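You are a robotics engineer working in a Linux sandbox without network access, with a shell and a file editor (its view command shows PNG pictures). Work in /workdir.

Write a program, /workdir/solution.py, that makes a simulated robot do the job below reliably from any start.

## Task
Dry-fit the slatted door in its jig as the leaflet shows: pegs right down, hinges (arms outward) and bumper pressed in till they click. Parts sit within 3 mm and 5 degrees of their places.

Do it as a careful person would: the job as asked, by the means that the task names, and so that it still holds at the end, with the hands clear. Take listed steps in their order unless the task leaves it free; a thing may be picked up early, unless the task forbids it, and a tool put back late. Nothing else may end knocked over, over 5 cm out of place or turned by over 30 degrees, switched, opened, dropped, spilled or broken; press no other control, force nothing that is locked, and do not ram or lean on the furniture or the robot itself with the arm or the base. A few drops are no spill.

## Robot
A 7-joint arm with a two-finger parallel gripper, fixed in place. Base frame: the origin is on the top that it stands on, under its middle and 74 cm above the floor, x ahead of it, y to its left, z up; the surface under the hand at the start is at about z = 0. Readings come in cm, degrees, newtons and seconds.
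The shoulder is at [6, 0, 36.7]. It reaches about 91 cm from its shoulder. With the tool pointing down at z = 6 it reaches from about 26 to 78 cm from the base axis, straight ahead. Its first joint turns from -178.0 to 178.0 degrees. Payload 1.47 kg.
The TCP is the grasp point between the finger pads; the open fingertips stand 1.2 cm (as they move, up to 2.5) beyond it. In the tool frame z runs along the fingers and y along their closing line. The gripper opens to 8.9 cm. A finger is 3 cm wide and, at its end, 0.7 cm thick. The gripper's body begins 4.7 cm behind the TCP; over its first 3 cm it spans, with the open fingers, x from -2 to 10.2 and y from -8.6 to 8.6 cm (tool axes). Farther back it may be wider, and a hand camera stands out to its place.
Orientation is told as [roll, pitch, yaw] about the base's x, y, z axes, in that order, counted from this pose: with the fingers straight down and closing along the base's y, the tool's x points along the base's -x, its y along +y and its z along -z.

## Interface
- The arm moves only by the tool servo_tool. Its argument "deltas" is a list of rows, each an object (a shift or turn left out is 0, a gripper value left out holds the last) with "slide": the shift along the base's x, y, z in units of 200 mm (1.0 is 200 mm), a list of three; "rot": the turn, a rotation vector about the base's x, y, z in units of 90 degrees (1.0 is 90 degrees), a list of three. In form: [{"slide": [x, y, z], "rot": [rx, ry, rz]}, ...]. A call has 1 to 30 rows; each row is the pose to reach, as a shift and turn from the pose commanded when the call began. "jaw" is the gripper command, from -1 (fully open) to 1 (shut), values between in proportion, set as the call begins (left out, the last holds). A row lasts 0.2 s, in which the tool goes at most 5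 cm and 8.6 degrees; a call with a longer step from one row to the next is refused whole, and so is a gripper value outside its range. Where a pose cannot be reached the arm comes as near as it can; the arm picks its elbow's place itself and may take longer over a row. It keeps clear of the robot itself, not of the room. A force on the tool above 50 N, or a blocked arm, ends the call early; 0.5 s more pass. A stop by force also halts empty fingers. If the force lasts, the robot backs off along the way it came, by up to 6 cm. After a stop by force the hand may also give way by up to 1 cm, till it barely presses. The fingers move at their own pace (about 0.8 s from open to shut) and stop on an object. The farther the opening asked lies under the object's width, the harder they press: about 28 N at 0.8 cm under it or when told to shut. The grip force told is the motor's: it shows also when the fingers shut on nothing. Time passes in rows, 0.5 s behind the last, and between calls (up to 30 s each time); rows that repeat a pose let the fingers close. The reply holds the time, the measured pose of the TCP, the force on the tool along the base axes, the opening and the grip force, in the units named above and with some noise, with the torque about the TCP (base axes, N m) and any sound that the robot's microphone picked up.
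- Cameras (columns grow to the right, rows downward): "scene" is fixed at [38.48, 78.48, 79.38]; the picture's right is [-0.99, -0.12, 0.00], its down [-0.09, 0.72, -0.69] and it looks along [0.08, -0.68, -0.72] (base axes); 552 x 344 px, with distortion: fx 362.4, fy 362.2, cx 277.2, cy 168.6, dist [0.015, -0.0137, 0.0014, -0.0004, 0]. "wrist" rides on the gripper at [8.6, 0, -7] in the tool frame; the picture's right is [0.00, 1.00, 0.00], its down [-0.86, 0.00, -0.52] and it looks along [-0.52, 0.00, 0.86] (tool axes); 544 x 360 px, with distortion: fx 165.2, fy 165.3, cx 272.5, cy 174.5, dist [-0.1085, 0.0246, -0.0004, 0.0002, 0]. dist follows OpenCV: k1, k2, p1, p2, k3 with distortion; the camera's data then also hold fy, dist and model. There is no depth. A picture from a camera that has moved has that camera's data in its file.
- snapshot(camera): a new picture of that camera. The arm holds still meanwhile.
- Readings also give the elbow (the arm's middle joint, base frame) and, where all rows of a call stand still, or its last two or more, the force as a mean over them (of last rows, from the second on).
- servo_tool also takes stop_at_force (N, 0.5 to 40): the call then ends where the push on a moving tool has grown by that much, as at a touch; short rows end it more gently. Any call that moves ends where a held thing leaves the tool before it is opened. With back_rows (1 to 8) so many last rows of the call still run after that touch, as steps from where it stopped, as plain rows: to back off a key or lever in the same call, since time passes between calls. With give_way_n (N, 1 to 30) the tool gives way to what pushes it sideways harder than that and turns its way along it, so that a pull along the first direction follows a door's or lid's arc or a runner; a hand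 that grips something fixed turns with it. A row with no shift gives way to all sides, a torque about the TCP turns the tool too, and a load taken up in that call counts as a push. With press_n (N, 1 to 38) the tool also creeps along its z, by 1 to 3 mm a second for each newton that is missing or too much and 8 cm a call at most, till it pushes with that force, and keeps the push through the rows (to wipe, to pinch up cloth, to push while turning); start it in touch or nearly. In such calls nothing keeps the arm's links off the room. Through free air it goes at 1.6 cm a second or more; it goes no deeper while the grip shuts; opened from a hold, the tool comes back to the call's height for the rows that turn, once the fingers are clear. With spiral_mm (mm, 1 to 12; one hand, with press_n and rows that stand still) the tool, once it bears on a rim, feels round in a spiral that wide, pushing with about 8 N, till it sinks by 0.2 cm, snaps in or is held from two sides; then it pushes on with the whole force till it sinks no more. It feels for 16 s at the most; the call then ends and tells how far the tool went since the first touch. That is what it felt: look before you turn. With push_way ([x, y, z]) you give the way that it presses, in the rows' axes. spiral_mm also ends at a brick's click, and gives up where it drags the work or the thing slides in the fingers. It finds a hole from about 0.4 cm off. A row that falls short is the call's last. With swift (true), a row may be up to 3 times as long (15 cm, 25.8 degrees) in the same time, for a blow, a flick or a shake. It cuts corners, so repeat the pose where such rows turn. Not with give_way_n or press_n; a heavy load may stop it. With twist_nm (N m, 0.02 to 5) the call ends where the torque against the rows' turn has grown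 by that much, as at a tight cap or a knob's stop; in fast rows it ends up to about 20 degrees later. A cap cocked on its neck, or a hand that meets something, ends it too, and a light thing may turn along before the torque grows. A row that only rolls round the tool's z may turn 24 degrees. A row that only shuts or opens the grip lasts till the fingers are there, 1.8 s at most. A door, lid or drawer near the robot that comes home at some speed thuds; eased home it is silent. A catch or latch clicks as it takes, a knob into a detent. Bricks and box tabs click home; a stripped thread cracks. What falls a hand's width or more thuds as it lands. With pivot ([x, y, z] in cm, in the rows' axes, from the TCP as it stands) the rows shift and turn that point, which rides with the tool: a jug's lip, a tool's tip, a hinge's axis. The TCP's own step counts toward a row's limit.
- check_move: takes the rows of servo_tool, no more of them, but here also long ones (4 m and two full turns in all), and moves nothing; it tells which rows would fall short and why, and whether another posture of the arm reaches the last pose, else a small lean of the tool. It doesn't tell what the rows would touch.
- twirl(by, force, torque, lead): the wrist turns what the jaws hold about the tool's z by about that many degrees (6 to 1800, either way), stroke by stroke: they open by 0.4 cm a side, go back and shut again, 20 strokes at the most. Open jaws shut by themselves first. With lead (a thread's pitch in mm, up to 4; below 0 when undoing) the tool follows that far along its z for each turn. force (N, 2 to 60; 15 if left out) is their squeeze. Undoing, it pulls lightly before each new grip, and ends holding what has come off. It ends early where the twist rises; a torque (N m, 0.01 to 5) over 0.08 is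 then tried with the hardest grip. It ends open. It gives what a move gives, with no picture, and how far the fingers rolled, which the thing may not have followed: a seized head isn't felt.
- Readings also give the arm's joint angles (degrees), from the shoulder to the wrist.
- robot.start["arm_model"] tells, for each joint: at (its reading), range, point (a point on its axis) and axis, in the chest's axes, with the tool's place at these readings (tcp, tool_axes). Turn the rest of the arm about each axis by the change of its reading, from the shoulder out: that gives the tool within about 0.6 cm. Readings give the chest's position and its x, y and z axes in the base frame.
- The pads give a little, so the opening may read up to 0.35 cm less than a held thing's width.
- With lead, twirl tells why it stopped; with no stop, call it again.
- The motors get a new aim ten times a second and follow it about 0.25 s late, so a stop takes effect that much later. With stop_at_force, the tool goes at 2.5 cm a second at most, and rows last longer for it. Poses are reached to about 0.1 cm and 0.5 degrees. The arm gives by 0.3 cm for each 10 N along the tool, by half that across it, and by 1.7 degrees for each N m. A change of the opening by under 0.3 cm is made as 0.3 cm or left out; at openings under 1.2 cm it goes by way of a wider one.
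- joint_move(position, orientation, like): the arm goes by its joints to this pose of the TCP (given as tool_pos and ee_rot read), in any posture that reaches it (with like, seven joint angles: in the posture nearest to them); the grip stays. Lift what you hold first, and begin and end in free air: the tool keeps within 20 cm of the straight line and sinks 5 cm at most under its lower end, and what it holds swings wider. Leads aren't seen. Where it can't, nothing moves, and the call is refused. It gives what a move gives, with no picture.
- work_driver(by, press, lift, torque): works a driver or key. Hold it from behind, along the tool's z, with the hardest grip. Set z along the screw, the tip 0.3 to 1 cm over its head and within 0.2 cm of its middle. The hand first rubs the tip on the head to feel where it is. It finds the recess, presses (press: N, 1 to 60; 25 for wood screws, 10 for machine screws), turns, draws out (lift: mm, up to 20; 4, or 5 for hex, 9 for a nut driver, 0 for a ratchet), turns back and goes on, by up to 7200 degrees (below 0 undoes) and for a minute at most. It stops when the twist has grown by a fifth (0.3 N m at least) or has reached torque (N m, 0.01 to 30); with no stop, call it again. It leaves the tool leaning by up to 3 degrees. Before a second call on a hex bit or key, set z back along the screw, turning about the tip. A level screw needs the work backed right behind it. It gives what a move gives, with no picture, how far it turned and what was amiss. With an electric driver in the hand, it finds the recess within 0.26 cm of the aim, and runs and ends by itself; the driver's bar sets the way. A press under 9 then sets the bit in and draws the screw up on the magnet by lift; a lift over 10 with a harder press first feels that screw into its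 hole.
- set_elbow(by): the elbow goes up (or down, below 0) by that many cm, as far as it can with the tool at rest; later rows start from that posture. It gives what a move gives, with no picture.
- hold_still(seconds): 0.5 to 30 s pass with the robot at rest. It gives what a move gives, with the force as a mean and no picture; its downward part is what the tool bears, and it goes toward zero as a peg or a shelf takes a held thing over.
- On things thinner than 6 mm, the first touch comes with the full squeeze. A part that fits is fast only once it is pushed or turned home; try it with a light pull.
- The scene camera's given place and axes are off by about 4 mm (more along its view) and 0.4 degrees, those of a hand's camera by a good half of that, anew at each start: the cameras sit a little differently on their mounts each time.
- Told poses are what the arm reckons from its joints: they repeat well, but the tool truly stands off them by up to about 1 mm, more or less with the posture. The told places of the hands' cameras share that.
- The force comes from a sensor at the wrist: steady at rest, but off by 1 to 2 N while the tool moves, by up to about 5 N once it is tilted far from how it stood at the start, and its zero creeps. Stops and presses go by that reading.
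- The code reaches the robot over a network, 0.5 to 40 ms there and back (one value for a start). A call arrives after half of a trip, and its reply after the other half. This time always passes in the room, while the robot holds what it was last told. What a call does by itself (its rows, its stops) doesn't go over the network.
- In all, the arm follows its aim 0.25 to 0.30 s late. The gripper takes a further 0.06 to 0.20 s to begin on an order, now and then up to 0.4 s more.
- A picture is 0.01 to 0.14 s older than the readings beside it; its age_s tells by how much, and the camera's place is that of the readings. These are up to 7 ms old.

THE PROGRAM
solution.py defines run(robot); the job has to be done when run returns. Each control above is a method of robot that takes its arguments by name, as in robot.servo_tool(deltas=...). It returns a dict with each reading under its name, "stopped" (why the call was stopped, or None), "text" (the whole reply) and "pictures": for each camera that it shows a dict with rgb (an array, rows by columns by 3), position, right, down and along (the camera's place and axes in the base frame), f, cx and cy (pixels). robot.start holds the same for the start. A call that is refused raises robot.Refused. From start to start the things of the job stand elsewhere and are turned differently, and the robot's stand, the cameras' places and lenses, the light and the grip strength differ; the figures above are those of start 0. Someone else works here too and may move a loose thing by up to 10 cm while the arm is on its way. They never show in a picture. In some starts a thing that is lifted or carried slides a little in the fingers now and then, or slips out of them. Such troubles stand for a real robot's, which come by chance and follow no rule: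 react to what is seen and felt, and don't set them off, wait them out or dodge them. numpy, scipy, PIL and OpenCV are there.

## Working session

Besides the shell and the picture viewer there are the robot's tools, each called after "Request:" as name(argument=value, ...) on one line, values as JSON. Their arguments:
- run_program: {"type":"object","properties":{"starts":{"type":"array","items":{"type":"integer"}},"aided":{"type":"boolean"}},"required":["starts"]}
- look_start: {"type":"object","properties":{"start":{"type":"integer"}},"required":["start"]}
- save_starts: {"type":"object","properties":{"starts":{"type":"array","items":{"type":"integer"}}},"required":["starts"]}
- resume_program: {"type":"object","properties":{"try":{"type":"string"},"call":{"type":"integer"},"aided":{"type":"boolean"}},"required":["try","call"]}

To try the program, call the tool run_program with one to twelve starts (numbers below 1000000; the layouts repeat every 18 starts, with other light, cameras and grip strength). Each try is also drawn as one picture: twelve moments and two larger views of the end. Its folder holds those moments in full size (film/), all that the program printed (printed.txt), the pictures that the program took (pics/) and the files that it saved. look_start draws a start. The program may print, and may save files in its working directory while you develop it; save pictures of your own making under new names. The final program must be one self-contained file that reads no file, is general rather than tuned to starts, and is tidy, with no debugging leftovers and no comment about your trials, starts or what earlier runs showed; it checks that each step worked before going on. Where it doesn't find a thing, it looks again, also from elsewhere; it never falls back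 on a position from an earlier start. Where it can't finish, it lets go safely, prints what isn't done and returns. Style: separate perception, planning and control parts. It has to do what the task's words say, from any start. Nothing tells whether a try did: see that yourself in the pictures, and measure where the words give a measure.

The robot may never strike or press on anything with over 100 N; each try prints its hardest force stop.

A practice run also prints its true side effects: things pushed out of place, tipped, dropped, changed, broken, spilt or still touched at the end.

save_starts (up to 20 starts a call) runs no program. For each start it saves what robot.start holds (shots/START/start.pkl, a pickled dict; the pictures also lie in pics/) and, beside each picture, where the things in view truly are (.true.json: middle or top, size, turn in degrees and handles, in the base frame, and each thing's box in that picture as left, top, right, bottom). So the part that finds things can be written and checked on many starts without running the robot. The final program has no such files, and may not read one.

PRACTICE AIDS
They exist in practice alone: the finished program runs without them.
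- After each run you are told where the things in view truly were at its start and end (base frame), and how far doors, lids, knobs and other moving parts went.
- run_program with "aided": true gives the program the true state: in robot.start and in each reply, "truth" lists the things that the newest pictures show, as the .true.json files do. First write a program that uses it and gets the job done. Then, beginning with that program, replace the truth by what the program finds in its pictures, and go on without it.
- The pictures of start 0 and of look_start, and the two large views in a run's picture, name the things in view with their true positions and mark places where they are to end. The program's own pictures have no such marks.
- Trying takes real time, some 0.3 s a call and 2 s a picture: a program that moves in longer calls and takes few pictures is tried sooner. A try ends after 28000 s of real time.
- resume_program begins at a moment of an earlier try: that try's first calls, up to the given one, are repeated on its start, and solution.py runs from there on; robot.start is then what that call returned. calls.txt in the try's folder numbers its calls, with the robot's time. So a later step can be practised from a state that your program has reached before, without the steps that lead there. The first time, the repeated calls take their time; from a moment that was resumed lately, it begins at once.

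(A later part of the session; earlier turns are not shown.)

View /workdir/v/a.png

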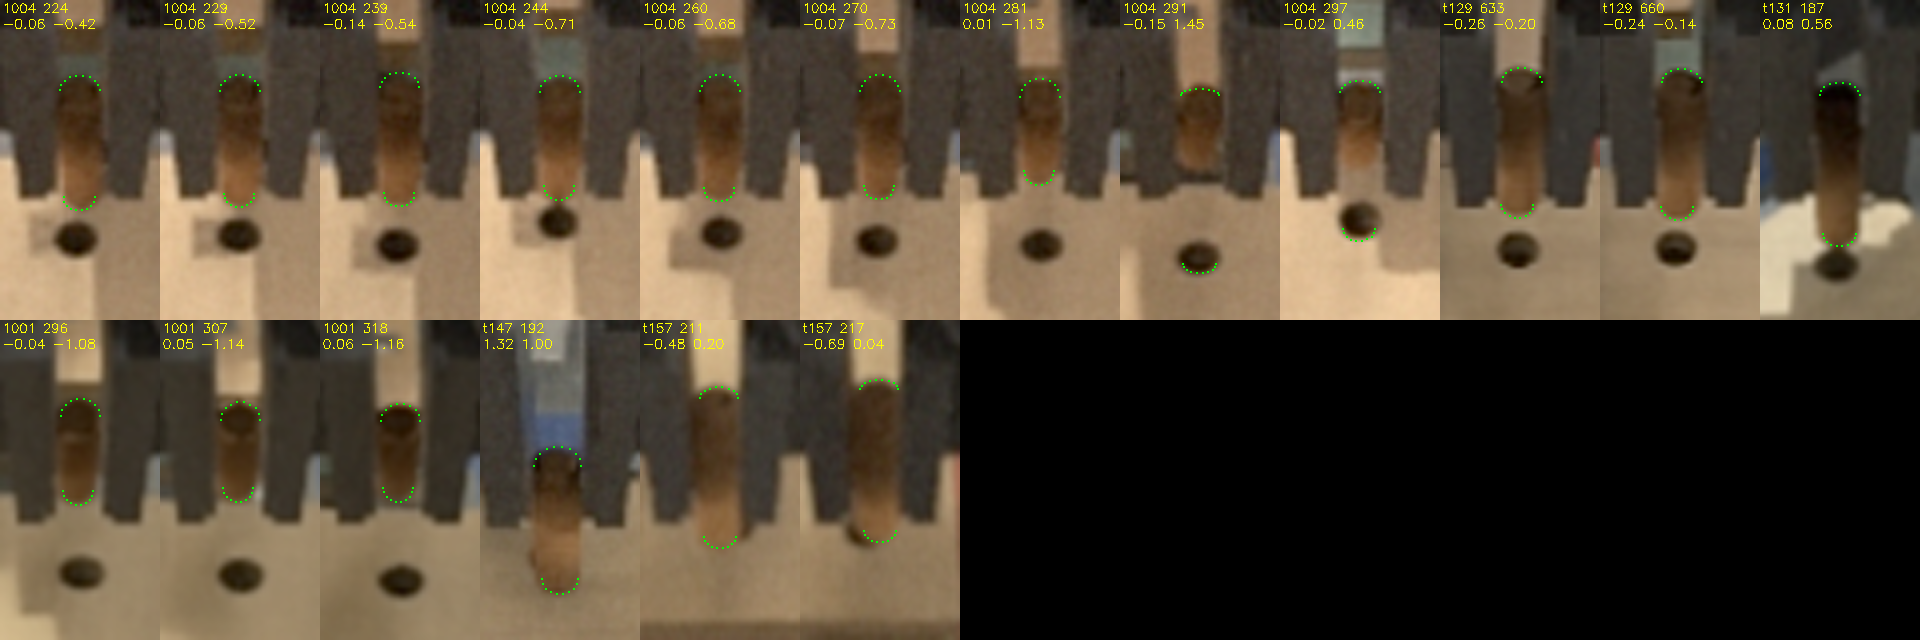

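```bash
cd /workdir && wc -l src/*.py && cat src/70_job.py
```

```text
   106 src/00_base.py
   156 src/10_shape.py
    88 src/12_parts.py
   277 src/20_view.py
   205 src/25_search.py
   361 src/30_bench.py
   106 src/40_kin.py
    24 src/45_room.py
    90 src/48_grasps.py
   309 src/50_plan.py
   139 src/60_arm.py
   211 src/65_scout.py
   422 src/70_job.py
  2494 total
# ======================================================================================
# Control: handling the parts
# ======================================================================================

# The ways in which a part may have slid between the pads.
SLIDES = [shift(x, 0, z) @ turn(Y, pitch)
          for x in either_way(0, 0.4) for z in (0, 0.35) for pitch in either_way(0, 6, 12)]
LONG_SLIDES = [shift(x) for x in either_way(*np.arange(0.8, 6, 0.4))]

# The trials by which a peg's foot finds its hole: its slant between the pads, and a step across them.
PEG_TRIALS = [(0, 0), (0, 0), (2, 0.04), (-2, -0.04), (0, 0.12), (0, -0.12), (2.5, -0.06), (-2.5, 0.06),
              *((slant * side, 0) for slant in (5, 7.5, 10, 12.5, 15) for side in (1, -1))]


class Hand:
    """Picks parts up, sets them down, and fits them into their seats."""

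    def __init__(self, arm, bench, planner, scout):
        self.arm, self.bench, self.planner, self.scout = arm, bench, planner, scout
        self.part = self.grasp = self.held = self.source = None
        self.drift, self.heard = np.eye(4), 0

    def _reckoned(self, tool):
        """The pose to tell the arm so that the tool truly gets there."""
        return inverse(self.drift) @ tool

    def pick(self, move):
        """Takes the part after a last look at it."""
        arm, part, grasp = self.arm, move.part, move.grasp
        part.pose = move.stance
        self.planner.misses.append((grasp, part.place))
        self.scout.travel(backed(part.pose @ grasp.entry, 5))
        arm.grip(grasp.opening + 1.5 * part.kind.is_small)
        view = self.scout.view()
        plausible = self.bench.refit(part, [view]) or self.bench.is_hidden(part, view)
        log('last look', part.kind.name, '%.2f' % part.score, 'moved %.2f %.1f' % gap(part.pose, move.stance))  #dev
        snap('last', [view], [part], self.bench)  #dev
        if not plausible or part.shape.apart(part.pose, move.stance) > 0.6:
            raise Astray(part)
        self.drift = view.drift
        entry = self._reckoned(part.pose @ grasp.entry)
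        if part.kind.is_small:
            arm.grip(grasp.opening)
        if arm.feel(entry, 7, 0.3):
            self._give_up(part)
        arm.trim(entry)
        if part.kind is PEGS and lean(part.pose[:3, 2]) > 45:
            arm.feel(raised(arm.aim, -0.35), 3, 0.1)
        arm.grip(0)
        log('gripped %.2f of %.2f' % (arm.opening, grasp.width), arm.force, 'off %.2f %.2f' % gap(arm.pose, entry))  #dev
        squarely = part.shape.is_round or part.is_level and gap(grasp.entry @ grasp.held, UPRIGHT)[1] < 5
        askew = 0 if squarely else 0.5 * (grasp.opening - grasp.width)
        if not -0.45 < arm.opening - grasp.width < 0.32 + askew:
            arm.grip(grasp.opening)
            self._give_up(part)
        self.planner.misses.pop()
        self.part, self.grasp, self.source, self.heard = part, grasp, part.pose, len(arm.sounds)
        self.held = shift(*(inverse(arm.pose) @ entry)[:3, 3] * (1, 0, 1)) @ grasp.held
        part.pose = self.drift @ arm.pose @ self.held
        arm.line(raised(arm.aim, part.kind.entry + 0.7), 0.6)
        self._still_holding()

    def _give_up(self, part):
        self.arm.line(backed(self.arm.aim, 5))
        raise Astray(part)

    @property
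    def is_holding(self):
        return bool(self.part) and self.arm.opening > self.grasp.width - 0.6

    def _still_holding(self):
        self.part.pose = self.drift @ self.arm.pose @ self.held
        if not self.is_holding:
            raise Setback(f"the {self.part.kind.name} slipped out")

    def measure(self, wary=False):
        """Looks how the part sits in the fingers, and where the hand truly is.
        If the part does not show where it should, or if wary, it may have slid. Returns the view."""
        def trial(held):
            part.pose = tool @ held
            fit(part, [view], belief, (6, 3, 2), self.bench.bodies)
            return support(part, [view], self.bench.bodies), inverse(tool) @ part.pose

        part, view = self.part, self.scout.view()
        self.drift = view.drift
        tool = self.drift @ self.arm.pose
        axes = block_diag(tool[:3, :3], tool[:3, :3])
        belief = axes @ np.diag(1 / np.array([0.08, 0.05, 0.05, *np.radians([0.4, 1.0, 0.4])]) ** 2) @ axes.T
        borne, held = trial(self.held)
        if wary or borne < 1.25 * part.kind.trust and part.kind is not PEGS:
            pads = shift(z=finger_reach(self.grasp.width) - 0.5)
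            slides = SLIDES if part.kind.is_small else SLIDES + LONG_SLIDES
            best, slid = max((trial(pads @ slide @ inverse(pads) @ self.held) for slide in slides), key=lambda t: t[0])
            log('  slid? %.2f %.2f' % (borne, best), ps(slid @ inverse(self.held)))  #dev
            if best > max(1.3 * borne, 1.1 * part.kind.trust):
                borne, held = best, slid
        part.pose, part.score = tool @ held, borne
        log('in hand %.2f' % borne, ps(held @ inverse(self.held)), 'drift %.2f %.2f' % gap(tool, self.arm.pose), 'jig %.2f' % self.bench.jig_support([view]))  #dev
        snap('held', [view], [part], self.bench)  #dev
        self.held = held
        return view

    def carry(self, target, height):
        """Brings the part to that height over the target."""
        self.part.pose = self.arm.aim @ self.held
        self.scout.travel(raised(target @ inverse(self.held), height), self.part)
        self._still_holding()

    def let_go(self):
        arm, part = self.arm, self.part
        part.pose = self.drift @ arm.pose @ self.held
        arm.grip(self.grasp.opening)
        self.part = None
        arm.line(backed(arm.aim, 2), 0.5)
        arm.line(backed(arm.aim, 3))

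    def lower(self, target, force=5):
        """Lowers the part onto the target. Returns how far above it the part has touched."""
        arm, goal = self.arm, self._reckoned(target @ inverse(self.held))
        height = arm.pose[2, 3] - goal[2, 3]
        arm.line(raised(goal, height - 0.3), 0.5)
        arm.trim(raised(goal, height - 0.3))
        arm.feel(raised(arm.aim, -height - 0.2), force, 0.12)
        self._still_holding()
        log('  lowered', bool(arm.stopped), ps(inverse(arm.pose) @ goal), arm.force, arm.reply['torque'])  #dev
        return arm.pose[2, 3] - goal[2, 3]

    def place(self, target, entry=0.0):
        """Brings the part to the target, feeling for the way in from the height entry, and lets go of it.
        Returns whether it did; if the part does not go in, it stays in the hand."""
        arm, part = self.arm, self.part
        play = 0.4 if part.kind.is_small else 0.25
        self.carry(target, entry + 0.9)
        for attempt, width in enumerate((2.5, 4, 6)):
            view = self.measure(wary=attempt > 0)
            if entry and (part.score < 0.15 or self.bench.jig_support([view]) < 0.2):
                break
            above = self.lower(target, 8 if entry else 4)
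            if entry and play < above < entry + 1.2:
                above -= arm.press(10, spiral_mm=width)
                self.bench.jig_in_doubt = True
                log('  spiral %.2f' % above, arm.force, str(arm.stopped)[:50])  #dev
                self._still_holding()
            if above < max(play, 0.6 * entry * part.kind.is_small) or not entry:
                self.let_go()
                return True
            arm.line(raised(arm.aim, max(entry + 0.9 - above, 0.8)), 0.5)
        return False

    def plug(self, target):
        """Does for a peg what place does for the other parts. Its foot hardly shows in a picture, and it slides in
        the fingers if it is rubbed on the rail, so its top is looked at, and the rest is found by light touches."""
        arm, gripped, top, views = self.arm, self.held, PEG.high[2], []
        self.carry(target, PEGS.entry + 0.9)
        for slant, aside in PEG_TRIALS:
            views = [self.scout.view(), *views[:1]]
            if self.bench.jig_support(views[:1]) < 0.2:
                break
            self.drift = views[0].drift
            self.held = gripped @ shift(gauge_peg(views, gripped), aside, top) @ turn(Y, slant) @ shift(z=-top)
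            self.part.pose = self.drift @ arm.pose @ self.held  #dev
            log('in hand 0.00', ps(inverse(gripped) @ self.held), 'drift %.2f %.2f' % gap(self.drift @ arm.pose, arm.pose))  #dev
            snap('held', views[:1], [self.part], self.bench)  #dev
            above = self.lower(target, 8)
            if above < PEGS.entry - 0.65:
                if above > 0.4:
                    arm.press(10, spiral_mm=2.5)
                    log('  spiral %.2f' % (self.drift @ arm.pose @ self.held - target)[2, 3], arm.force, str(arm.stopped)[:50])  #dev
                    self.bench.jig_in_doubt = True
                self.let_go()
                return True
            if abs(above - PEGS.entry) > 0.2:
                gripped = gripped @ shift(z=PEGS.entry - above)
            arm.line(raised(arm.aim, max(PEGS.entry - above, 0) + 0.9), 0.5)
        self.held = gripped @ shift(gauge_peg(views, gripped))
        return False

    def put_back(self):
        """Frees the hand. What it still holds goes back to where it came from, or else straight down."""
        if self.is_holding:
            with contextlib.suppress(Setback):
                self.place(self.source)
        if self.is_holding:
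            self.arm.feel(raised(self.arm.aim, -self.arm.aim[2, 3]), 5, 0.5)
        if self.part:
            self.let_go()

    def press_in(self, part, seat):
        """Pushes on the part's top with the shut fingertips: a peg right down, the others till they click.
        Returns whether it is home."""
        arm, pose = self.arm, seat.pose(self.bench.jig)
        tool = self.planner.prod(apply(pose, (-0.1 * (part.kind is HINGES), 0, part.shape.high[2])), arm.aim, part)
        if tool is None:
            raise Setback(f"the {part.kind.name} cannot be pressed")
        tool = self._reckoned(tool)
        if gap(arm.aim, tool)[0] > 8 or gap(arm.aim, tool)[1] > 20:
            self.scout.travel(raised(tool, 3))
        arm.grip(0)
        arm.line(raised(tool, 1.4))
        touched = arm.feel(raised(tool, -0.5), 4, 0.15)
        height = arm.pose[2, 3] - tool[2, 3]
        log('  top at %.2f' % height, touched)  #dev
        if touched and part.kind is PEGS:
            height = arm.push(10 if height < 0.2 else 25) - tool[2, 3]
        elif touched and height < 0.6:
            for force in (45, 48.5):
                seat.clicked = self._has_clicked(seat)
                if not seat.clicked:
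                    arm.push(force)
        arm.line(raised(arm.aim, 3))
        seat.clicked = self._has_clicked(seat)
        return touched and (height < 0.3 if part.kind is PEGS else height < 0.6 and seat.clicked)

    def _has_clicked(self, seat):
        """Whether the seat's part has clicked home, going by what was heard since the last pick."""
        sounds, self.heard = [sound for sound in self.arm.sounds[self.heard:] if sound != "thud"], len(self.arm.sounds)
        return sounds[-1] != "pop" if sounds else seat.clicked

    def rake_out(self, part):
        """Pushes a small part that the fingers cannot get around into the open."""
        arm, plan = self.arm, self.planner.rake(part)
        if not plan:
            raise Astray(part, "cannot be taken as it lies")
        tool, way = plan
        self.scout.travel(raised(tool, 5))
        arm.grip(0)
        tool = inverse(self.scout.view().drift) @ tool
        arm.line(raised(tool, 3))
        if arm.feel(tool, 4, 0.2):
            arm.line(raised(arm.aim, 0.15))
        if arm.pose[2, 3] < tool[2, 3] + 0.5:
            arm.feel(shift(*way) @ arm.aim, 8, 0.4)
            part.pose = shift(*(arm.pose - tool)[:2, 3] - 0.7 * unit(way)[:2]) @ part.pose
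        log('raked', ps(arm.pose), ps(tool), way, arm.force, arm.stopped)  #dev
        arm.line(raised(arm.aim, 5))

    def drag(self, part):
        """Draws a wooden part that cannot be taken where it lies along under the shut fingertips."""
        arm, plan = self.arm, self.planner.drag(part)
        if not plan:
            raise Setback(f"the {part.kind.name} cannot be reached")
        tool, way = plan
        self.scout.travel(backed(tool, 5))
        arm.grip(0)
        arm.line(raised(tool, 1))
        if arm.feel(raised(tool, -0.7), 4, 0.1):
            start = arm.pose
            arm.line(shift(*way) @ arm.aim, 0.8, press_n=6, push_way=[0, 0, -1])
            log('dragged', ps(arm.pose), ps(start), arm.force, arm.stopped)  #dev
            arm.aim = arm.pose
            part.pose = shift(*(arm.pose - start)[:2, 3]) @ part.pose
        arm.line(raised(arm.aim, 4))


class Astray(Setback):
    """A setback after which a part has to be looked for again."""

    def __init__(self, part, trouble="is not as it was seen"):
        super().__init__(f"the {part.kind.name} {trouble}")
        self.part = part


# ======================================================================================
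# The job
# ======================================================================================

class Job:
    def __init__(self, robot):
        self.arm, self.bench = Arm(robot), Bench()
        self.planner = Planner(self.arm.kinematics, self.bench)
        self.scout = Scout(self.arm, self.bench, self.planner)
        self.hand = Hand(self.arm, self.bench, self.planner, self.scout)

    def sees_home(self, part, seat):
        """Looks at the part, from a second side if need be. Returns whether it sits in the seat."""
        bench, views = self.bench, [self.scout.view()]
        for _ in range(2):
            part.is_level = False
            shown = bench.refit(part, views, spread(0.3, 0.15, 1.5, 2))
            if shown:
                bench.level(part, views)
            snap('check', views, [part], self.bench)  #dev
            log('  home?', part.kind.name, '%.2f' % part.score, part.is_level, ps(inverse(seat.pose(bench.jig)) @ part.pose), '%.2f' % part.shape.apart(part.pose, seat.pose(bench.jig)))  #dev
            if shown and seat.holds(part, bench.jig) and (part.is_level or part.kind.is_small) or len(views) > 1:
                break
            views += self.scout.look(part.middle, 14, views)
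        if not shown:
            raise Astray(part)
        return seat.holds(part, bench.jig)

    def finish(self, part, seat):
        """Makes sure that a part in its seat is home, and books it there."""
        if not part.shape.is_round and not self.sees_home(part, seat):
            self.bench.jig_in_doubt = True
            return
        if part.kind.is_small and not self.hand.press_in(part, seat):
            raise Astray(part)
        seat.book(part, self.bench.jig)
        log('DONE', self.bench.seats.index(seat), part.kind.name, self.arm.reply['time'])  #dev
        snap('done', [], [], self.bench)  #dev

    def fit(self, move, seat):
        """Takes a part to its seat. If it does not go in, it is put back, and the seat is looked at."""
        hand, kind = self.hand, seat.kind
        log('MOVE', kind.name, '%.2f' % move.cost, ps(inverse(self.bench.jig.pose) @ move.stance @ move.grasp.entry))  #dev
        hand.pick(move)
        seat.clicked = False
        if hand.plug(move.target) if kind is PEGS else hand.place(move.target, kind.entry):
            move.part.pose = move.target
            return self.finish(move.part, seat)
        hand.put_back()
        self.scout.review()
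        if self.bench.missing(kind):
            self.scout.inspect(kind, move.target[:3, 3], 3)
        raise Astray(move.part)

    def make_handy(self, part):
        """Brings a part that cannot be taken to its seat as it lies into a better position."""
        hand, planner, move = self.hand, self.planner, None
        if part.kind.is_small:
            spots = planner.free_spots(part)
            move = planner.stand_up(part, spots) or planner.lay_out(part, spots)
        elif part.is_on_table:
            self.scout.find_board(FRAME_BOARD, self.scout.tour(FRAME_SIDE))
            move = planner.fetch(part, planner.free_spots(part))
        if move:
            log('TURN', part.kind.name, '%.2f' % move.cost, ps(inverse(self.bench.jig.pose) @ move.stance @ move.grasp.entry), ps(inverse(self.bench.jig.pose) @ move.target @ inverse(move.grasp.held)))  #dev
            hand.pick(move)
            hand.place(move.target)
        elif part.kind.is_small:
            hand.rake_out(part)
        else:
            hand.drag(part)
        self.scout.find_again(part)

    def advance(self, seat):
        """Does the next thing that filling the seat takes."""
        bench = self.bench
        if bench.jig_in_doubt:
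            self.scout.review()
        if not bench.loose(seat.kind):
            self.scout.search(seat.kind)
        goal = seat.pose(bench.jig)[:3, 3]
        parts = sorted(bench.loose(seat.kind), key=lambda part: np.linalg.norm(part.place - goal))
        if seat.holds(parts[0], bench.jig):
            return self.finish(parts[0], seat)
        for part in parts:
            if part.is_vague:
                return self.scout.find_again(part)
            move = self.planner.into_seat(part, seat)
            if move:
                return self.fit(move, seat)
        self.make_handy(parts[0])

    def recover(self, setback, thoroughly):
        """Frees the hand, and looks for the part that went astray, or for everything."""
        part = getattr(setback, "part", None) or self.hand.part
        self.hand.put_back()
        with contextlib.suppress(Setback):
            if thoroughly:
                self.scout.survey_again()
            elif part in self.bench.parts and not self.scout.find_again(part):
                self.scout.search(part.kind)

    def fill(self, seat):
        """Works at the seat till it is filled, within a limit to the steps and to the setbacks."""
        steps = setbacks = 0
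        while not seat.part:
            steps += 1
            if steps > 26 or setbacks > 12:
                raise Setback(f"a {seat.kind.name} could not be fitted")
            try:
                self.advance(seat)
            except Setback as setback:
                log('SETBACK', setback)  #dev
                setbacks += 1
                self.recover(setback, setbacks % 4 == 0)

    def door_is_whole(self):
        """Looks the door over. A part that no longer shows in its seat counts as loose again."""
        bench, views = self.bench, self.scout.review()
        log('door', ' '.join('%.2f' % (bench.rate(s.part, views) / s.kind.trust) for s in bench.seats if s.part))  #dev
        for seat in bench.seats:
            if not seat.part: continue  #dev
            part, closer = seat.part, []
            if bench.rate(part, views) < 0.7 * seat.kind.trust:
                for _ in range(2):
                    closer += self.scout.look(part.middle, 13, closer)
                log('doubt', bench.seats.index(seat), bench.rate(part, closer))  #dev
                if bench.rate(part, closer) < 0.7 * seat.kind.trust:
                    seat.clear()
                    self.scout.find_again(part)
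        if SKIP: return True  #dev
        return all(seat.part for seat in bench.seats)

    def assemble(self):
        for attempt in range(3):
            with contextlib.suppress(Setback if attempt < 2 else ()):
                self.scout.survey()
                break
        for _ in range(3):
            for seat in self.bench.seats:
                if self.bench.seats.index(seat) in SKIP: continue  #dev
                self.fill(seat)
            if self.door_is_whole():
                return
        raise Setback("a part does not stay in its seat")

    def run(self):
        try:
            self.assemble()
            print("Done: the door is dry-fitted.")
        except Setback as trouble:
            undone = ", ".join(seat.kind.name for seat in self.bench.seats if not seat.part)
            print(f"Stopped, since {trouble}. Not done: {undone or 'the last check'}.")
        with contextlib.suppress(Setback):
            self.hand.put_back()
            self.arm.line(raised(self.arm.aim, max(0, 20 - self.arm.aim[2, 3])))


def run(robot):
    Job(robot).run()
```

```bash
cd /workdir && grep -n "def gauge_peg" -A75 src/25_search.py; cat x_dev.py; cat t92.py t93.py t94.py
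```

```text
184:def gauge_peg(view, held):
185-    """The pose in the hand of a peg that hangs over a rail by its top end. It may sit off along the pads, and askew.
186-    The far rim of its shaded top shows by brightness, the near rim of its foot by being redder than oak."""
187-    def colours(end, radius):
188-        rims = offsets[:, None, None] * X + end * (PEG.high[2] * Z - np.sign(held[0, 0]) * radius * arc)
189-        return colours_at(view, apply(view.hand.pose @ held, rims.reshape(-1, 3))).reshape(*rims.shape).mean(1)
190-
191-    def likeliest(steps, scale):
192-        peaks = (steps >= np.roll(steps, 1)) & (steps >= np.roll(steps, -1))
193-        return offsets[np.argmax(peaks * steps / scale)]
194-
195-    offsets, angles = np.arange(-1.5, 1.51, 0.02), np.radians(np.arange(-45, 46, 15))
196-    arc = np.c_[np.cos(angles), np.sin(angles), 0 * angles]
197-    redness = np.array([1, 0, -np.exp(np.subtract(*(view.mount.grey + COLOURS["oak"][:2])))])
198-    for _ in range(2):
199-        inside, outside = colours(1, 0.25).mean(1), colours(1, 0.45).mean(1)
200-        top = likeliest(outside - inside, (inside + outside + 20) * (0.25 + offsets ** 2))
201-        foot = likeliest((colours(-1, 0.1) - colours(-1, 0.5)) @ redness, 2 + (offsets - top) ** 2)
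202-        held = held @ shift((top + foot) / 2) @ turn(Y, np.degrees(np.arctan2(top - foot, 2 * PEG.high[2])))
203-    return held
204-
205-
np.set_printoptions(suppress=True, linewidth=200)
import time as _time, traceback as _tb, warnings as _w
_w.simplefilter('ignore')
SKIP = (); MAXSET = 4
_log = []; _state = {'n': 0, 'call': 0}
open('log.txt', 'a').close()
def log(*a):
    with open('log.txt', 'a') as f: print(_state['call'], *a, file=f)
    if a[0] == 'SETBACK':
        _state['n'] += 1
        if _state['n'] > MAXSET: raise RuntimeError('too many setbacks')
def ps(p): return '[%.2f %.2f %.2f | %.1f %.1f %.1f]' % (*p[:3, 3], *Rotation.from_matrix(p[:3, :3]).as_euler('xyz', degrees=True))
def brief(bench, parts): return ' '.join('%.2f(%.1f,%.1f,%.1f T%.0f)' % (c.score, *apply(inverse(bench.jig.pose), c.middle), lean(c.pose[:3, 2])) for c in parts)
def extra(arm):
    return [l[:160] for l in arm.reply['text'].split('\n') if l.split(':')[0] not in ('time','tool_pos','ee_rot','contact_force','mean force','torque','grip_width','finger_force','joint angles','elbow','chest position','chest axes') and not l.startswith('joints allow') and not l.startswith('truth')]
def trace(options, n, arm):
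    with open('trace.txt', 'a') as f: print(_state['call'], n, options, ps(arm.aim), arm.reply['tool_pos'], arm.force, arm.opening, arm.joints, extra(arm), file=f)
def report(scout):
    b = scout.bench
    log('jig', ps(b.jig.pose), 'mount', ps(scout.arm.mounts['wrist'].pose), [ps(inverse(b.jig.pose) @ x.pose) for x in b.boards])
    for k in KINDS: log('  ', k.name, brief(b, [p for p in b.parts if p.kind is k]))
def snap(name, views, parts, bench):
    ims = []
    for v in views:
        im = cv2.resize((255 * (v.rgb / 255.) ** .8).astype(np.uint8), None, fx=2, fy=2, interpolation=cv2.INTER_CUBIC)
        for b in parts:
            px = v.outline(b, bench.bodies)[1]
            for u in ((px + .5) * 2 - .5).round().astype(int): im[u[1]:u[1] + 2, u[0]:u[0] + 2] = (0, 255, 0)
        if parts and parts[0].kind.is_small:
            im = cv2.getRectSubPix(im, (300, 300), tuple(np.clip(v.pixels(parts[0].middle) * 2, 0, (1087, 719)).round()))
        ims.append(im[::-1, ::-1, ::-1])
    if ims: cv2.imwrite('s%04d_%s.jpg' % (_state['call'], name.replace(' ', '_')), np.hstack(ims))
    import pickle
    with open('s%04d.pkl' % _state['call'], 'wb') as f:
        pickle.dump(dict(name=name, call=_state['call'], views=[dict(call=v.call, drift=v.drift, tool=v.tool, opening=v.opening) for v in views], mount=_state['mount'].pose, grey=_state['mount'].grey, jig=bench.jig.pose,
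                         boards=[(x.shape is SLAT_BOARD, x.pose) for x in bench.boards], parts=[(p.kind.name, p.pose, p.seat and bench.seats.index(p.seat), p.is_level) for p in bench.parts], focus=[(p.kind.name, p.pose) for p in parts]), f)
class _Counted:
    def __init__(self, robot): self._r, self.start, self.Refused = robot, robot.start, robot.Refused
    def __getattr__(self, name):
        def call(**k):
            _state['call'] += 1
            return getattr(self._r, name)(**k)
        return call
_view = Arm.view
def _view2(self, *a, **k):
    v = _view(self, *a, **k); v.call = _state['call']; _state['mount'] = self.mounts['wrist']; v.opening = self.opening; return v
Arm.view = _view2
RESUME = None
_survey = Scout.survey
def _resume(self):
    if RESUME is None: return _survey(self)
    import pickle, base64
    s = pickle.loads(base64.b64decode(RESUME)); b = self.bench; m = self.arm.mounts['wrist']
    m.pose, m.grey = s['mount'], s['grey']
    b.jig = Body(JIG, s['jig']); b.origin = s['jig']; b.boards = [Body(SLAT_BOARD if k else FRAME_BOARD, p) for k, p in s['boards']]
    K = {k.name: k for k in KINDS}
    for n, p, seat, lev in s['parts']:
        q = Part(K[n], p); q.is_level = lev; q.is_vague = q.kind.is_small and seat is None and not lev; b.parts.append(q)
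        if seat is not None: q.seat = b.seats[seat]; q.seat.part = q
    for n, p in s['focus']:
        if b.missing(K[n]) and K[n].is_small: q = Part(K[n], p); q.is_vague = True; b.parts.append(q)
    _state['call'] = s['call']; _state['mount'] = m
Scout.survey = _resume
STRESS = {}
_fit = Job.fit
def _fit2(self, move, seat):
    k = self.bench.seats.index(seat)
    if not STRESS.get(k): return _fit(self, move, seat)
    STRESS[k] -= 1
    rng, b = np.random.default_rng(_state['call']), self.bench
    for _ in range(20):
        x, y = rng.uniform(18, 41), rng.uniform(-12, 10)
        h = b.ground(np.array([[x, y]]))[0]
        m = self.planner.move(move.part, FROM_ABOVE[seat.kind], [(b.jig.pose @ shift(x, y, h + 2.2) @ turn(Z, a) @ turn(Y, 42), rng.random()) for a in range(0, 360, 45)], 50)
        if m: break
    log('SCATTER %.1f %.1f' % (x, y))
    self.hand.pick(m); self.hand.carry(m.target, 0); self.hand.let_go(); self.scout.find_again(move.part)
    self.fill(seat)
Job.fit = _fit2
ASKEW = []
_pick = Hand.pick
def _pick2(self, move):
    if move.part.kind is PEGS and ASKEW:
        x, z, p = ASKEW.pop(0); g = move.grasp; sg = np.random.default_rng(_state['call']).choice([-1, 1], 2)
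        move.grasp = Grasp(shift(sg[0] * x, 0, z + 1.1) @ turn(Y, sg[1] * p) @ shift(z=-1.1) @ g.entry, g.opening, g.held, g.width, g.cost)
        log('ASKEW', sg[0] * x, z, sg[1] * p)
    return _pick(self, move)
Hand.pick = _pick2
_run = run
def run(robot):
    t = _time.time(); c = _time.process_time()
    try: _run(_Counted(robot))
    except Exception: print(_tb.format_exc()[-120:]); log(_tb.format_exc())
    print('calls', _state['call'], 'real %.0f cpu %.0f' % (_time.time() - t, _time.process_time() - c), 'setbacks', open('log.txt').read().count('SETBACK'))
import sys,glob
for d in sorted(glob.glob('runs/%s*/log.txt'%sys.argv[1])):
    print(d[5:-8]); cur=None
    for l in open(d):
        w=l.split()
        if len(w)<2: continue
        if w[1] in('MOVE','TURN'): cur='  '+w[1] if w[2]=='peg' else None; continue
        if cur is None: continue
        if w[1]=='ASKEW': cur+=' (%s)'%' '.join(w[2:])
        elif w[1]=='in': cur+=' %s:[%s %s p%s]'%(w[0],w[4][1:],w[5],w[9])
        elif w[1]=='lowered': cur+='L'+w[5]
        elif w[1]=='spiral': cur+=' sp'+w[2]
        elif w[1]=='top': cur+=' top'+w[3]
        elif w[1]=='DONE': print(cur+' ok'+w[2]); cur=None
        elif w[1]=='SETBACK': print(cur+' FAIL '+' '.join(w[4:6])); cur=None
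from st import *
def strip(run,calls):
    ims=[]
    for c in calls:
        b,V,F=load(run,c); v=V[0]
        p=v.pixels(apply(v.drift@v.tool,(0,0,2.9))); K=4; W,H=40,80
        im=cv2.resize(cv2.getRectSubPix((255*(v.rgb/255.)**.7).astype(np.uint8),(W,H),tuple(p)),None,fx=K,fy=K,interpolation=cv2.INTER_CUBIC)
        for u in ((v.outline(F[0],b.bodies)[1]-p+((W-1)/2,(H-1)/2)+.5)*K-.5).round().astype(int):
            if 0<=u[0]<W*K and 0<=u[1]<H*K: im[u[1],u[0]]=(0,255,0)
        im=np.ascontiguousarray(im[::-1,::-1]); cv2.putText(im,'%s %d'%(run[-4:],c),(2,12),0,.42,(255,255,0)); ims.append(im)
    return np.hstack(ims)[...,::-1]
if __name__=='__main__':
    cv2.imwrite('v/a.png',np.vstack([strip('039_start1001',[212,238,243,249,254,279,284,290,296,323]),strip('039_start1004',[196,224,229,234,239,265,275,286,291,297]),strip('039_start1016',[211,238,243,249,255,275,280,285,291,296])]))
from st import *
def show(cases):
    ims=[]
    for run,c in cases:
        b,V,F=load(run,c); v=V[0]; h0=inverse(v.hand.pose)@F[0].pose
        h0=frame(h0[:3,0]*(1,0,0),-Z,(0,0,2.89))
        h=gauge_peg(v,h0); F[0].pose=v.hand.pose@h; d=inverse(h0)@h; sg=np.sign(h0[0,0])
        p=v.pixels(apply(v.drift@v.tool,(0,0,2.9))); K=4; W,H=40,80
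        im=cv2.resize(cv2.getRectSubPix((255*(v.rgb/255.)**.7).astype(np.uint8),(W,H),tuple(p)),None,fx=K,fy=K,interpolation=cv2.INTER_CUBIC)
        a=np.radians(np.arange(-90,91,20)); arc=np.c_[np.cos(a),np.sin(a),0*a]*sg*.35
        for u in ((v.pixels(apply(F[0].pose,np.r_[1.8*Z-arc,arc-1.8*Z]))-p+((W-1)/2,(H-1)/2)+.5)*K-.5).round().astype(int):
            if 0<=u[0]<W*K and 0<=u[1]<H*K: im[u[1]:u[1]+2,u[0]:u[0]+2]=(0,255,0)
        im=np.ascontiguousarray(im[::-1,::-1]); cv2.putText(im,'%s %d'%(run[-4:],c),(2,12),0,.42,(255,255,0))
        cv2.putText(im,'%.2f %.2f'%(sg*apply(d,1.8*Z)[0],sg*apply(d,-1.8*Z)[0]),(2,28),0,.45,(255,255,0)); ims.append(im)
    ims+=[0*ims[0]]*(-len(ims)%12)
    cv2.imwrite('v/a.png',np.vstack([np.hstack(ims[i:i+12]) for i in range(0,len(ims),12)])[...,::-1])
if __name__=='__main__':
    show([('039_start1004',c) for c in (224,229,239,244,260,270,281,291,297)]+[('036_start129',633),('036_start129',660),('035_start131',187),('039_start1001',296),('039_start1001',307),('039_start1001',318),('038_start147',192),('038_start157',211),('038_start157',217)])
```

```bash
cd /workdir && cat src/60_arm.py; cat src/12_parts.py; grep -n "def jig_support" -A14 src/30_bench.py; grep -n "PEGS" src/48_grasps.py src/50_plan.py
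```

```text
# ======================================================================================
# Control: the arm and the gripper
# ======================================================================================

class Setback(Exception):
    """A step did not work out; the job looks afresh and tries again."""


class Arm:
    """Moves the tool. pose is where it is read to be, aim is where it was last told to be."""

    def __init__(self, robot):
        self.robot, self.kinematics = robot, Kinematics(robot.start)
        self.mounts = {"wrist": Mount(), "scene": Mount()}
        self.sounds = []
        self._read(robot.start)
        self.aim, self.rest = self.pose, self.force
        self.camera, self.pictures = np.eye(4), 0

    def _read(self, reply):
        self.reply = reply  #dev
        self.stopped = reply["stopped"]
        self.pose = shift(*reply["tool_pos"])
        self.pose[:3, :3] = Rotation.from_euler("xyz", reply["ee_rot"], degrees=True).as_matrix()
        self.pose = self.pose @ FINGERS_DOWN
        self.joints, self.opening, self.elbow = np.array(reply["joint angles"]), reply["grip_width"], reply["elbow"][2]
        self.force = np.array(reply.get("mean force", reply["contact_force"]))
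        self.sounds += re.findall(r"snap|click|pop|thud", " ".join(re.findall(r"heard.*", reply["text"])))

    def view(self, camera="wrist"):
        """A new picture, once the arm has settled. The hand is in free air, so the force then counts as none."""
        self._read(self.robot.hold_still(seconds=0.5))
        picture, self.rest = self.robot.snapshot(camera=camera)["pictures"][camera], self.force
        if camera != "wrist":
            return View(picture, self.mounts[camera])
        self.pictures += 1
        seen = inverse(self.pose) @ camera_pose(picture)
        self.camera = moved(self.camera, difference(seen, self.camera) / self.pictures)
        self.pose = camera_pose(picture) @ inverse(self.camera)
        return View(picture, self.mounts[camera], self.pose, self.opening)

    def _rows(self, poses):
        steps = [difference(pose, self.aim) for pose in poses]
        return [{"slide": (step[:3] / 20).tolist(), "rot": (step[3:] / (np.pi / 2)).tolist()} for step in steps]

    def _servo(self, poses, **options):
        """Runs up to 30 rows, and keeps track of the aim that the robot holds. Returns whether they all ran."""
        start = self.aim
        try:
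            self._read(self.robot.servo_tool(deltas=self._rows(poses), **options))
        except self.robot.Refused as refusal:
            raise Setback("a move was refused") from refusal
        self.aim, load = poses[-1], np.linalg.norm(self.force - self.rest)
        trace(options, len(poses), self)  #dev
        off, askew = gap(self.pose, self.aim)
        ran = not self.stopped and off < 1.6 + 0.05 * load and askew < 6
        if not ran:
            way = unit(poses[-1][:3, 3] - start[:3, 3])
            self.aim = shift(*(way * (way @ (self.pose[:3, 3] - self.aim[:3, 3])))) @ self.aim
        off, askew = gap(self.pose, self.aim)
        if (not ran or load < 3) and (off > 0.3 or askew > 1.2):
            self.aim = self.pose
        elif ran and load < 3:
            step = difference(self.pose, self.aim)
            self.aim = moved(self.aim, 0.6 * np.r_[step[:3] * (off > 0.13), step[3:] * (askew > 0.7)])
        return ran

    def follow(self, waypoints, pace=3.5, **options):
        """Goes through the poses at up to pace cm a row. Returns whether it got to the last."""
        waypoints = list(waypoints)
        while waypoints:
            poses, last = [], self.aim
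            while waypoints and len(poses) < 30:
                (distance, angle), step = gap(waypoints[0], last), difference(waypoints[0], last)
                count = int(np.ceil(max(distance / pace, angle / 8) - 1e-6))
                poses += [moved(last, step * k / count) for k in range(1, count + 1)]
                if len(poses) <= 30:
                    last = waypoints.pop(0)
            if poses and not self._servo(poses[:30], **options):
                return False
        return True

    def line(self, goal, pace=3.5, **options):
        return self.follow([goal], pace, **options)

    def feel(self, goal, force=4.0, pace=0.1):
        """Goes slowly toward the goal. Returns whether it touched something on the way."""
        return not self.line(goal, pace, stop_at_force=force)

    def trim(self, goal):
        """Takes up what the tool stands off the goal, if that is more than the joints' play."""
        if gap(self.pose, goal)[0] > 0.1:
            self._servo([shift(*0.6 * (goal - self.pose)[:3, 3]) @ self.aim])

    def grip(self, opening):
        self._servo([self.aim], jaw=float(np.clip(1 - 2 * opening / FULLY_OPEN, -1, 1)))

    def press(self, force, rows=5, **options):
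        """Pushes straight down with a force. The aim creeps meanwhile, so it is taken up afresh."""
        start = self.pose
        self._servo([self.aim] * rows, press_n=force, push_way=[0, 0, -1], **options)
        self.aim = self.pose
        return start[2, 3] - self.pose[2, 3]

    def push(self, most):
        """Pushes down harder step by step, till it hears something or reaches the force, and eases off.
        The arm yields outward under the load, so the aim is led inward to keep the push straight.
        Returns the height at which it ended."""
        start, rest, heard = self.aim, self.force, len(self.sounds)
        inward = -unit(self.kinematics.outward(self.pose[:3, 3]))
        for _ in range(30):
            force = self.force - rest
            if force[2] > most or len(self.sounds) > heard:
                break
            down = np.clip(0.04 * (most + 1 - force[2]), 0.05, 0.25)
            if not self._servo([shift(*(down * (0.5 * inward - Z) + 0.015 * force * (1, 1, 0))) @ self.aim]):
                break
            log('    push', (self.pose - start)[:3, 3].round(2), (self.force - rest).round(1), self.reply['torque'], self.sounds[heard:])  #dev
        height = self.pose[2, 3]
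        self.line(shift(*(self.pose - start)[:3, 3]) @ start, 0.6)
        return height

    def raise_elbow(self):
        with contextlib.suppress(self.robot.Refused):
            self._read(self.robot.set_elbow(by=25))

    def repose(self, goal, joints):
        """Goes to the goal by the joints, ending in the given posture. Returns whether it did."""
        angles = Rotation.from_matrix((goal @ FINGERS_DOWN)[:3, :3]).as_euler("xyz", degrees=True)
        try:
            self._read(self.robot.joint_move(position=goal[:3, 3].tolist(), orientation=angles.tolist(),
                                             like=joints.tolist()))
        except self.robot.Refused:
            return False
        arrived = not self.stopped and gap(self.pose, goal)[0] < 0.5
        self.aim = goal if arrived else self.pose
        return arrived


SLAT_ROWS = (-8.35, -4.175, 0.0, 4.175, 8.35)
BOARD_TOP = 1.2
HALF_TURN = turn(Z, 180)


def stile_shape(holes):
    """A stile with its notches toward +x and its laps open upward."""
    boxes = [(-2.5, 2.5, -16, 16, -0.9, -0.3), (-2.5, 1.5, -11.45, 11.45, -0.3, 0.9),
             (-2.5, 2.5, -16, -11.45, -0.3, 0), (-2.5, 2.5, 11.45, 16, -0.3, 0)]
    ends = np.r_[-11.45, np.add.outer(SLAT_ROWS, (-1.05, 1.05)).ravel(), 11.45]
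    boxes += [(1.5, 2.5, a, b, -0.3, 0.9) for a, b in ends.reshape(-1, 2)]
    bores = [(0, y, 0.51, -2, 0) for y in (-13.75, 13.75)] + [(*hole, -0.3, 0.9) for hole in holes]
    return Shape(boxes, bores=bores,
                 paint=[("oak", np.r_[patch(-2, 1, -5, 5, 0.9, 1.5), patch(-1.5, 1.5, -15, 15, 0.3, 3)])])


def jig_shape():
    boxes = [(-14, 14, -18, 18, 0, 2), (-6.92, 6.92, -11.42, 11.42, 2, 2.58)]
    for x, y in itertools.product((-1, 1), repeat=2):
        boxes += [(12.08 * x, 13.62 * x, 8.45 * y, 15 * y, 2, 2.62),
                  (4.45 * x, 11.5 * x, 16.08 * y, 17.58 * y, 2, 2.62)]
    fences = np.r_[patch(-12.85, -12.85, 9.5, 14, 2.6), patch(-10.5, -5.5, 16.8, 16.8, 2.6)]
    paint = [("red", fences), ("red", fences * (1, -1, 1)), ("grey", patch(-5, 5, -10, 10, 2.6, 4)),
             ("fibre", np.r_[patch(-9.5, -9.5, -14, 14, 2, 3), patch(9.5, 9.5, -14, 14, 2, 3)])]
    return Shape(boxes, paint=paint, step=0.4, floor=0.1)


JIG = jig_shape()
HINGE_STILE = stile_shape([(-0.7, y, 1.32) for y in (-7.8, 7.8)])
BUMPER_STILE = stile_shape([(-0.6, 0, 0.52)])
RAIL = Shape([(-12, 12, -2.25, 2.25, 0, 0.9), (-6.95, 6.95, -2.25, 2.25, -0.9, 0)],
             bores=[(x, 0, 0.51, -2, 0.9) for x in (-9.5, 9.5)],
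             paint=[("oak", patch(-11, 11, -1.4, 1.4, 0.9, 2))], twins=[HALF_TURN])
SLAT = Shape([(-7.95, 7.95, -1, 1, -0.58, 0.58)], paint=[("walnut", patch(-7.4, 7.4, -0.5, 0.5, 0.6))],
             twins=[HALF_TURN, turn(X, 180), turn(Y, 180)])
PEG = Shape(rounds=[(0, 0, 0.47, -1.8, 1.8)], paint=[("beech", np.outer(np.linspace(-0.3, 1.6, 6), Z))],
            twins=[turn(X, 180)], step=0.15)
HINGE = Shape([(0.48, 1.83, -2.28, 2.28, 0.02, 0.2), (-1.05, 0.18, -0.62, 0.62, 0.1, 5.03),
               (-1.42, -1.2, -1.54, 1.54, 2.78, 4.42)], [(0, 0, 1.2, -0.95, 0.12)],
              circles=[((1.13, y, 0.24), Z, 0.31) for y in (-1.73, 1.73)]
              + [((0.28, 0, z), X, 0.33) for z in (2.48, 4.26)],
              paint=[("steel", np.r_[patch(1.2, 1.2, -1.2, 1.2, 0.2, 0.6), [(-0.4, 0, z) for z in (1.5, 3, 4.5, 5)]])],
              step=0.15)
BUMPER = Shape(rounds=[(0, 0, 0.78, 0.02, 0.98), (0, 0, 0.44, -0.86, 0.02)],
               paint=[("black", np.concatenate([patch(-0.3, 0.3, -0.3, 0.3, z, 0.3) for z in (0.35, 0.7)]
                                               + [patch(-0.1, 0.1, -0.1, 0.1, z, 0.2) for z in (-0.65, -0.5, -0.35)]))],
               step=0.12)
SLAT_BOARD = Shape([(-13, 13, -16, 16, 0, 1.2), (-12, 4, -6, -3, 1.2, 2.5), (-11, 12, -14.5, -8.5, 1.2, 2.5)],
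                   bores=[(x, -4.5, 0.53, 1.2, 2.5) for x in (-10, -6, -2, 2)]
                   + [(x, -11.5, radius, 1.2, 2.5) for x, radius in ((-7.5, 1.35), (1.5, 1.35), (9, 0.55))],
                   paint=[("green", np.r_[patch(-12, 12, -7.2, -7.2, 1.2, 2), patch(6, 12, -6, -2, 1.2, 2)]),
                          ("fibre", np.r_[patch(-10, 11, -14, -9, 2.5, 3), patch(-11, 3, -5.5, -3.5, 2.5, 2)])],
                   step=0.4, floor=0.1)
FRAME_BOARD = Shape([(-14.5, 14.5, -17, 17, 0, 1.2)], paint=[("green", patch(-14, 14, -16.5, 16.5, 1.2, 1.5))],
                    twins=[HALF_TURN], step=0.4, floor=0.1)
ROBOT_STAND = Solid([(-16, 14, -13, 21.5, 6.5, 10)], [(6, 0, 6.5, 10, 44), (0, 0, 10, 0, 7), (-12, 16, 4, 10, 100)])


class Body:
    """A shape at a pose."""

    def __init__(self, shape, pose):
        self.shape, self.pose = shape, pose

    @property
    def place(self):
        return self.pose[:3, 3]

    def distance(self, points, within=3.0):
        """Each point's distance from the body; told only roughly where it is over within."""
        local = apply(inverse(self.pose), points)
        result = np.maximum(self.shape.low - local, local - self.shape.high).max(1)
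        near = result < within
        if near.any():
            result[near] = self.shape.distance(local[near])
        return result

    def hides(self, points, eye):
        back = inverse(self.pose)
        return self.shape.hides(apply(back, points), apply(back, eye))


def finger_reach(opening):
    """How far the fingertips stand beyond the TCP at this opening."""
    return float(np.interp(opening, (0, 1, 2, 3.5, 5, 6, 7, 8, 8.9),
                           (2.43, 2.49, 2.51, 2.46, 2.3, 2.12, 1.88, 1.56, 1.22)))


243:    def jig_support(self, views):
244-        """How well the views bear out the jig together with the door in it."""
245-        bodies = [self.jig, *self.door]
246-        weights = [sum(len(view.outline(body, self.bodies)[0]) for view in views) + 1e-3 for body in bodies]
247-        return np.average([support(body, views, self.bodies) for body in bodies], weights=weights)
248-
249-    def follow_jig(self, views):
250-        """Sets the jig, and the parts in it, to where the views show it."""
251-        def put(pose):
252-            carry([self.jig, *(part for part in self.parts if part.seat)], pose)
253-
254-        def settle(pose):
255-            put(pose)
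256-            fit(self.jig, views, spread(1.5, 1e-4, 1e-4, 4), (5, 3, 2), self.bodies,
257-                [part for part in self.parts if part.seat])
src/48_grasps.py:66:    PEGS: grasps_of(PEG, [Y], [(0, 0, 1.8)], either_way(0, 10, 20), (1.4, 1.0)),
src/48_grasps.py:72:    PEGS: (grasps_of(PEG, [Y], [(0, 0, z) for z in (0, 0.8, 1.5)], either_way(30, 45, 60, 90),
```

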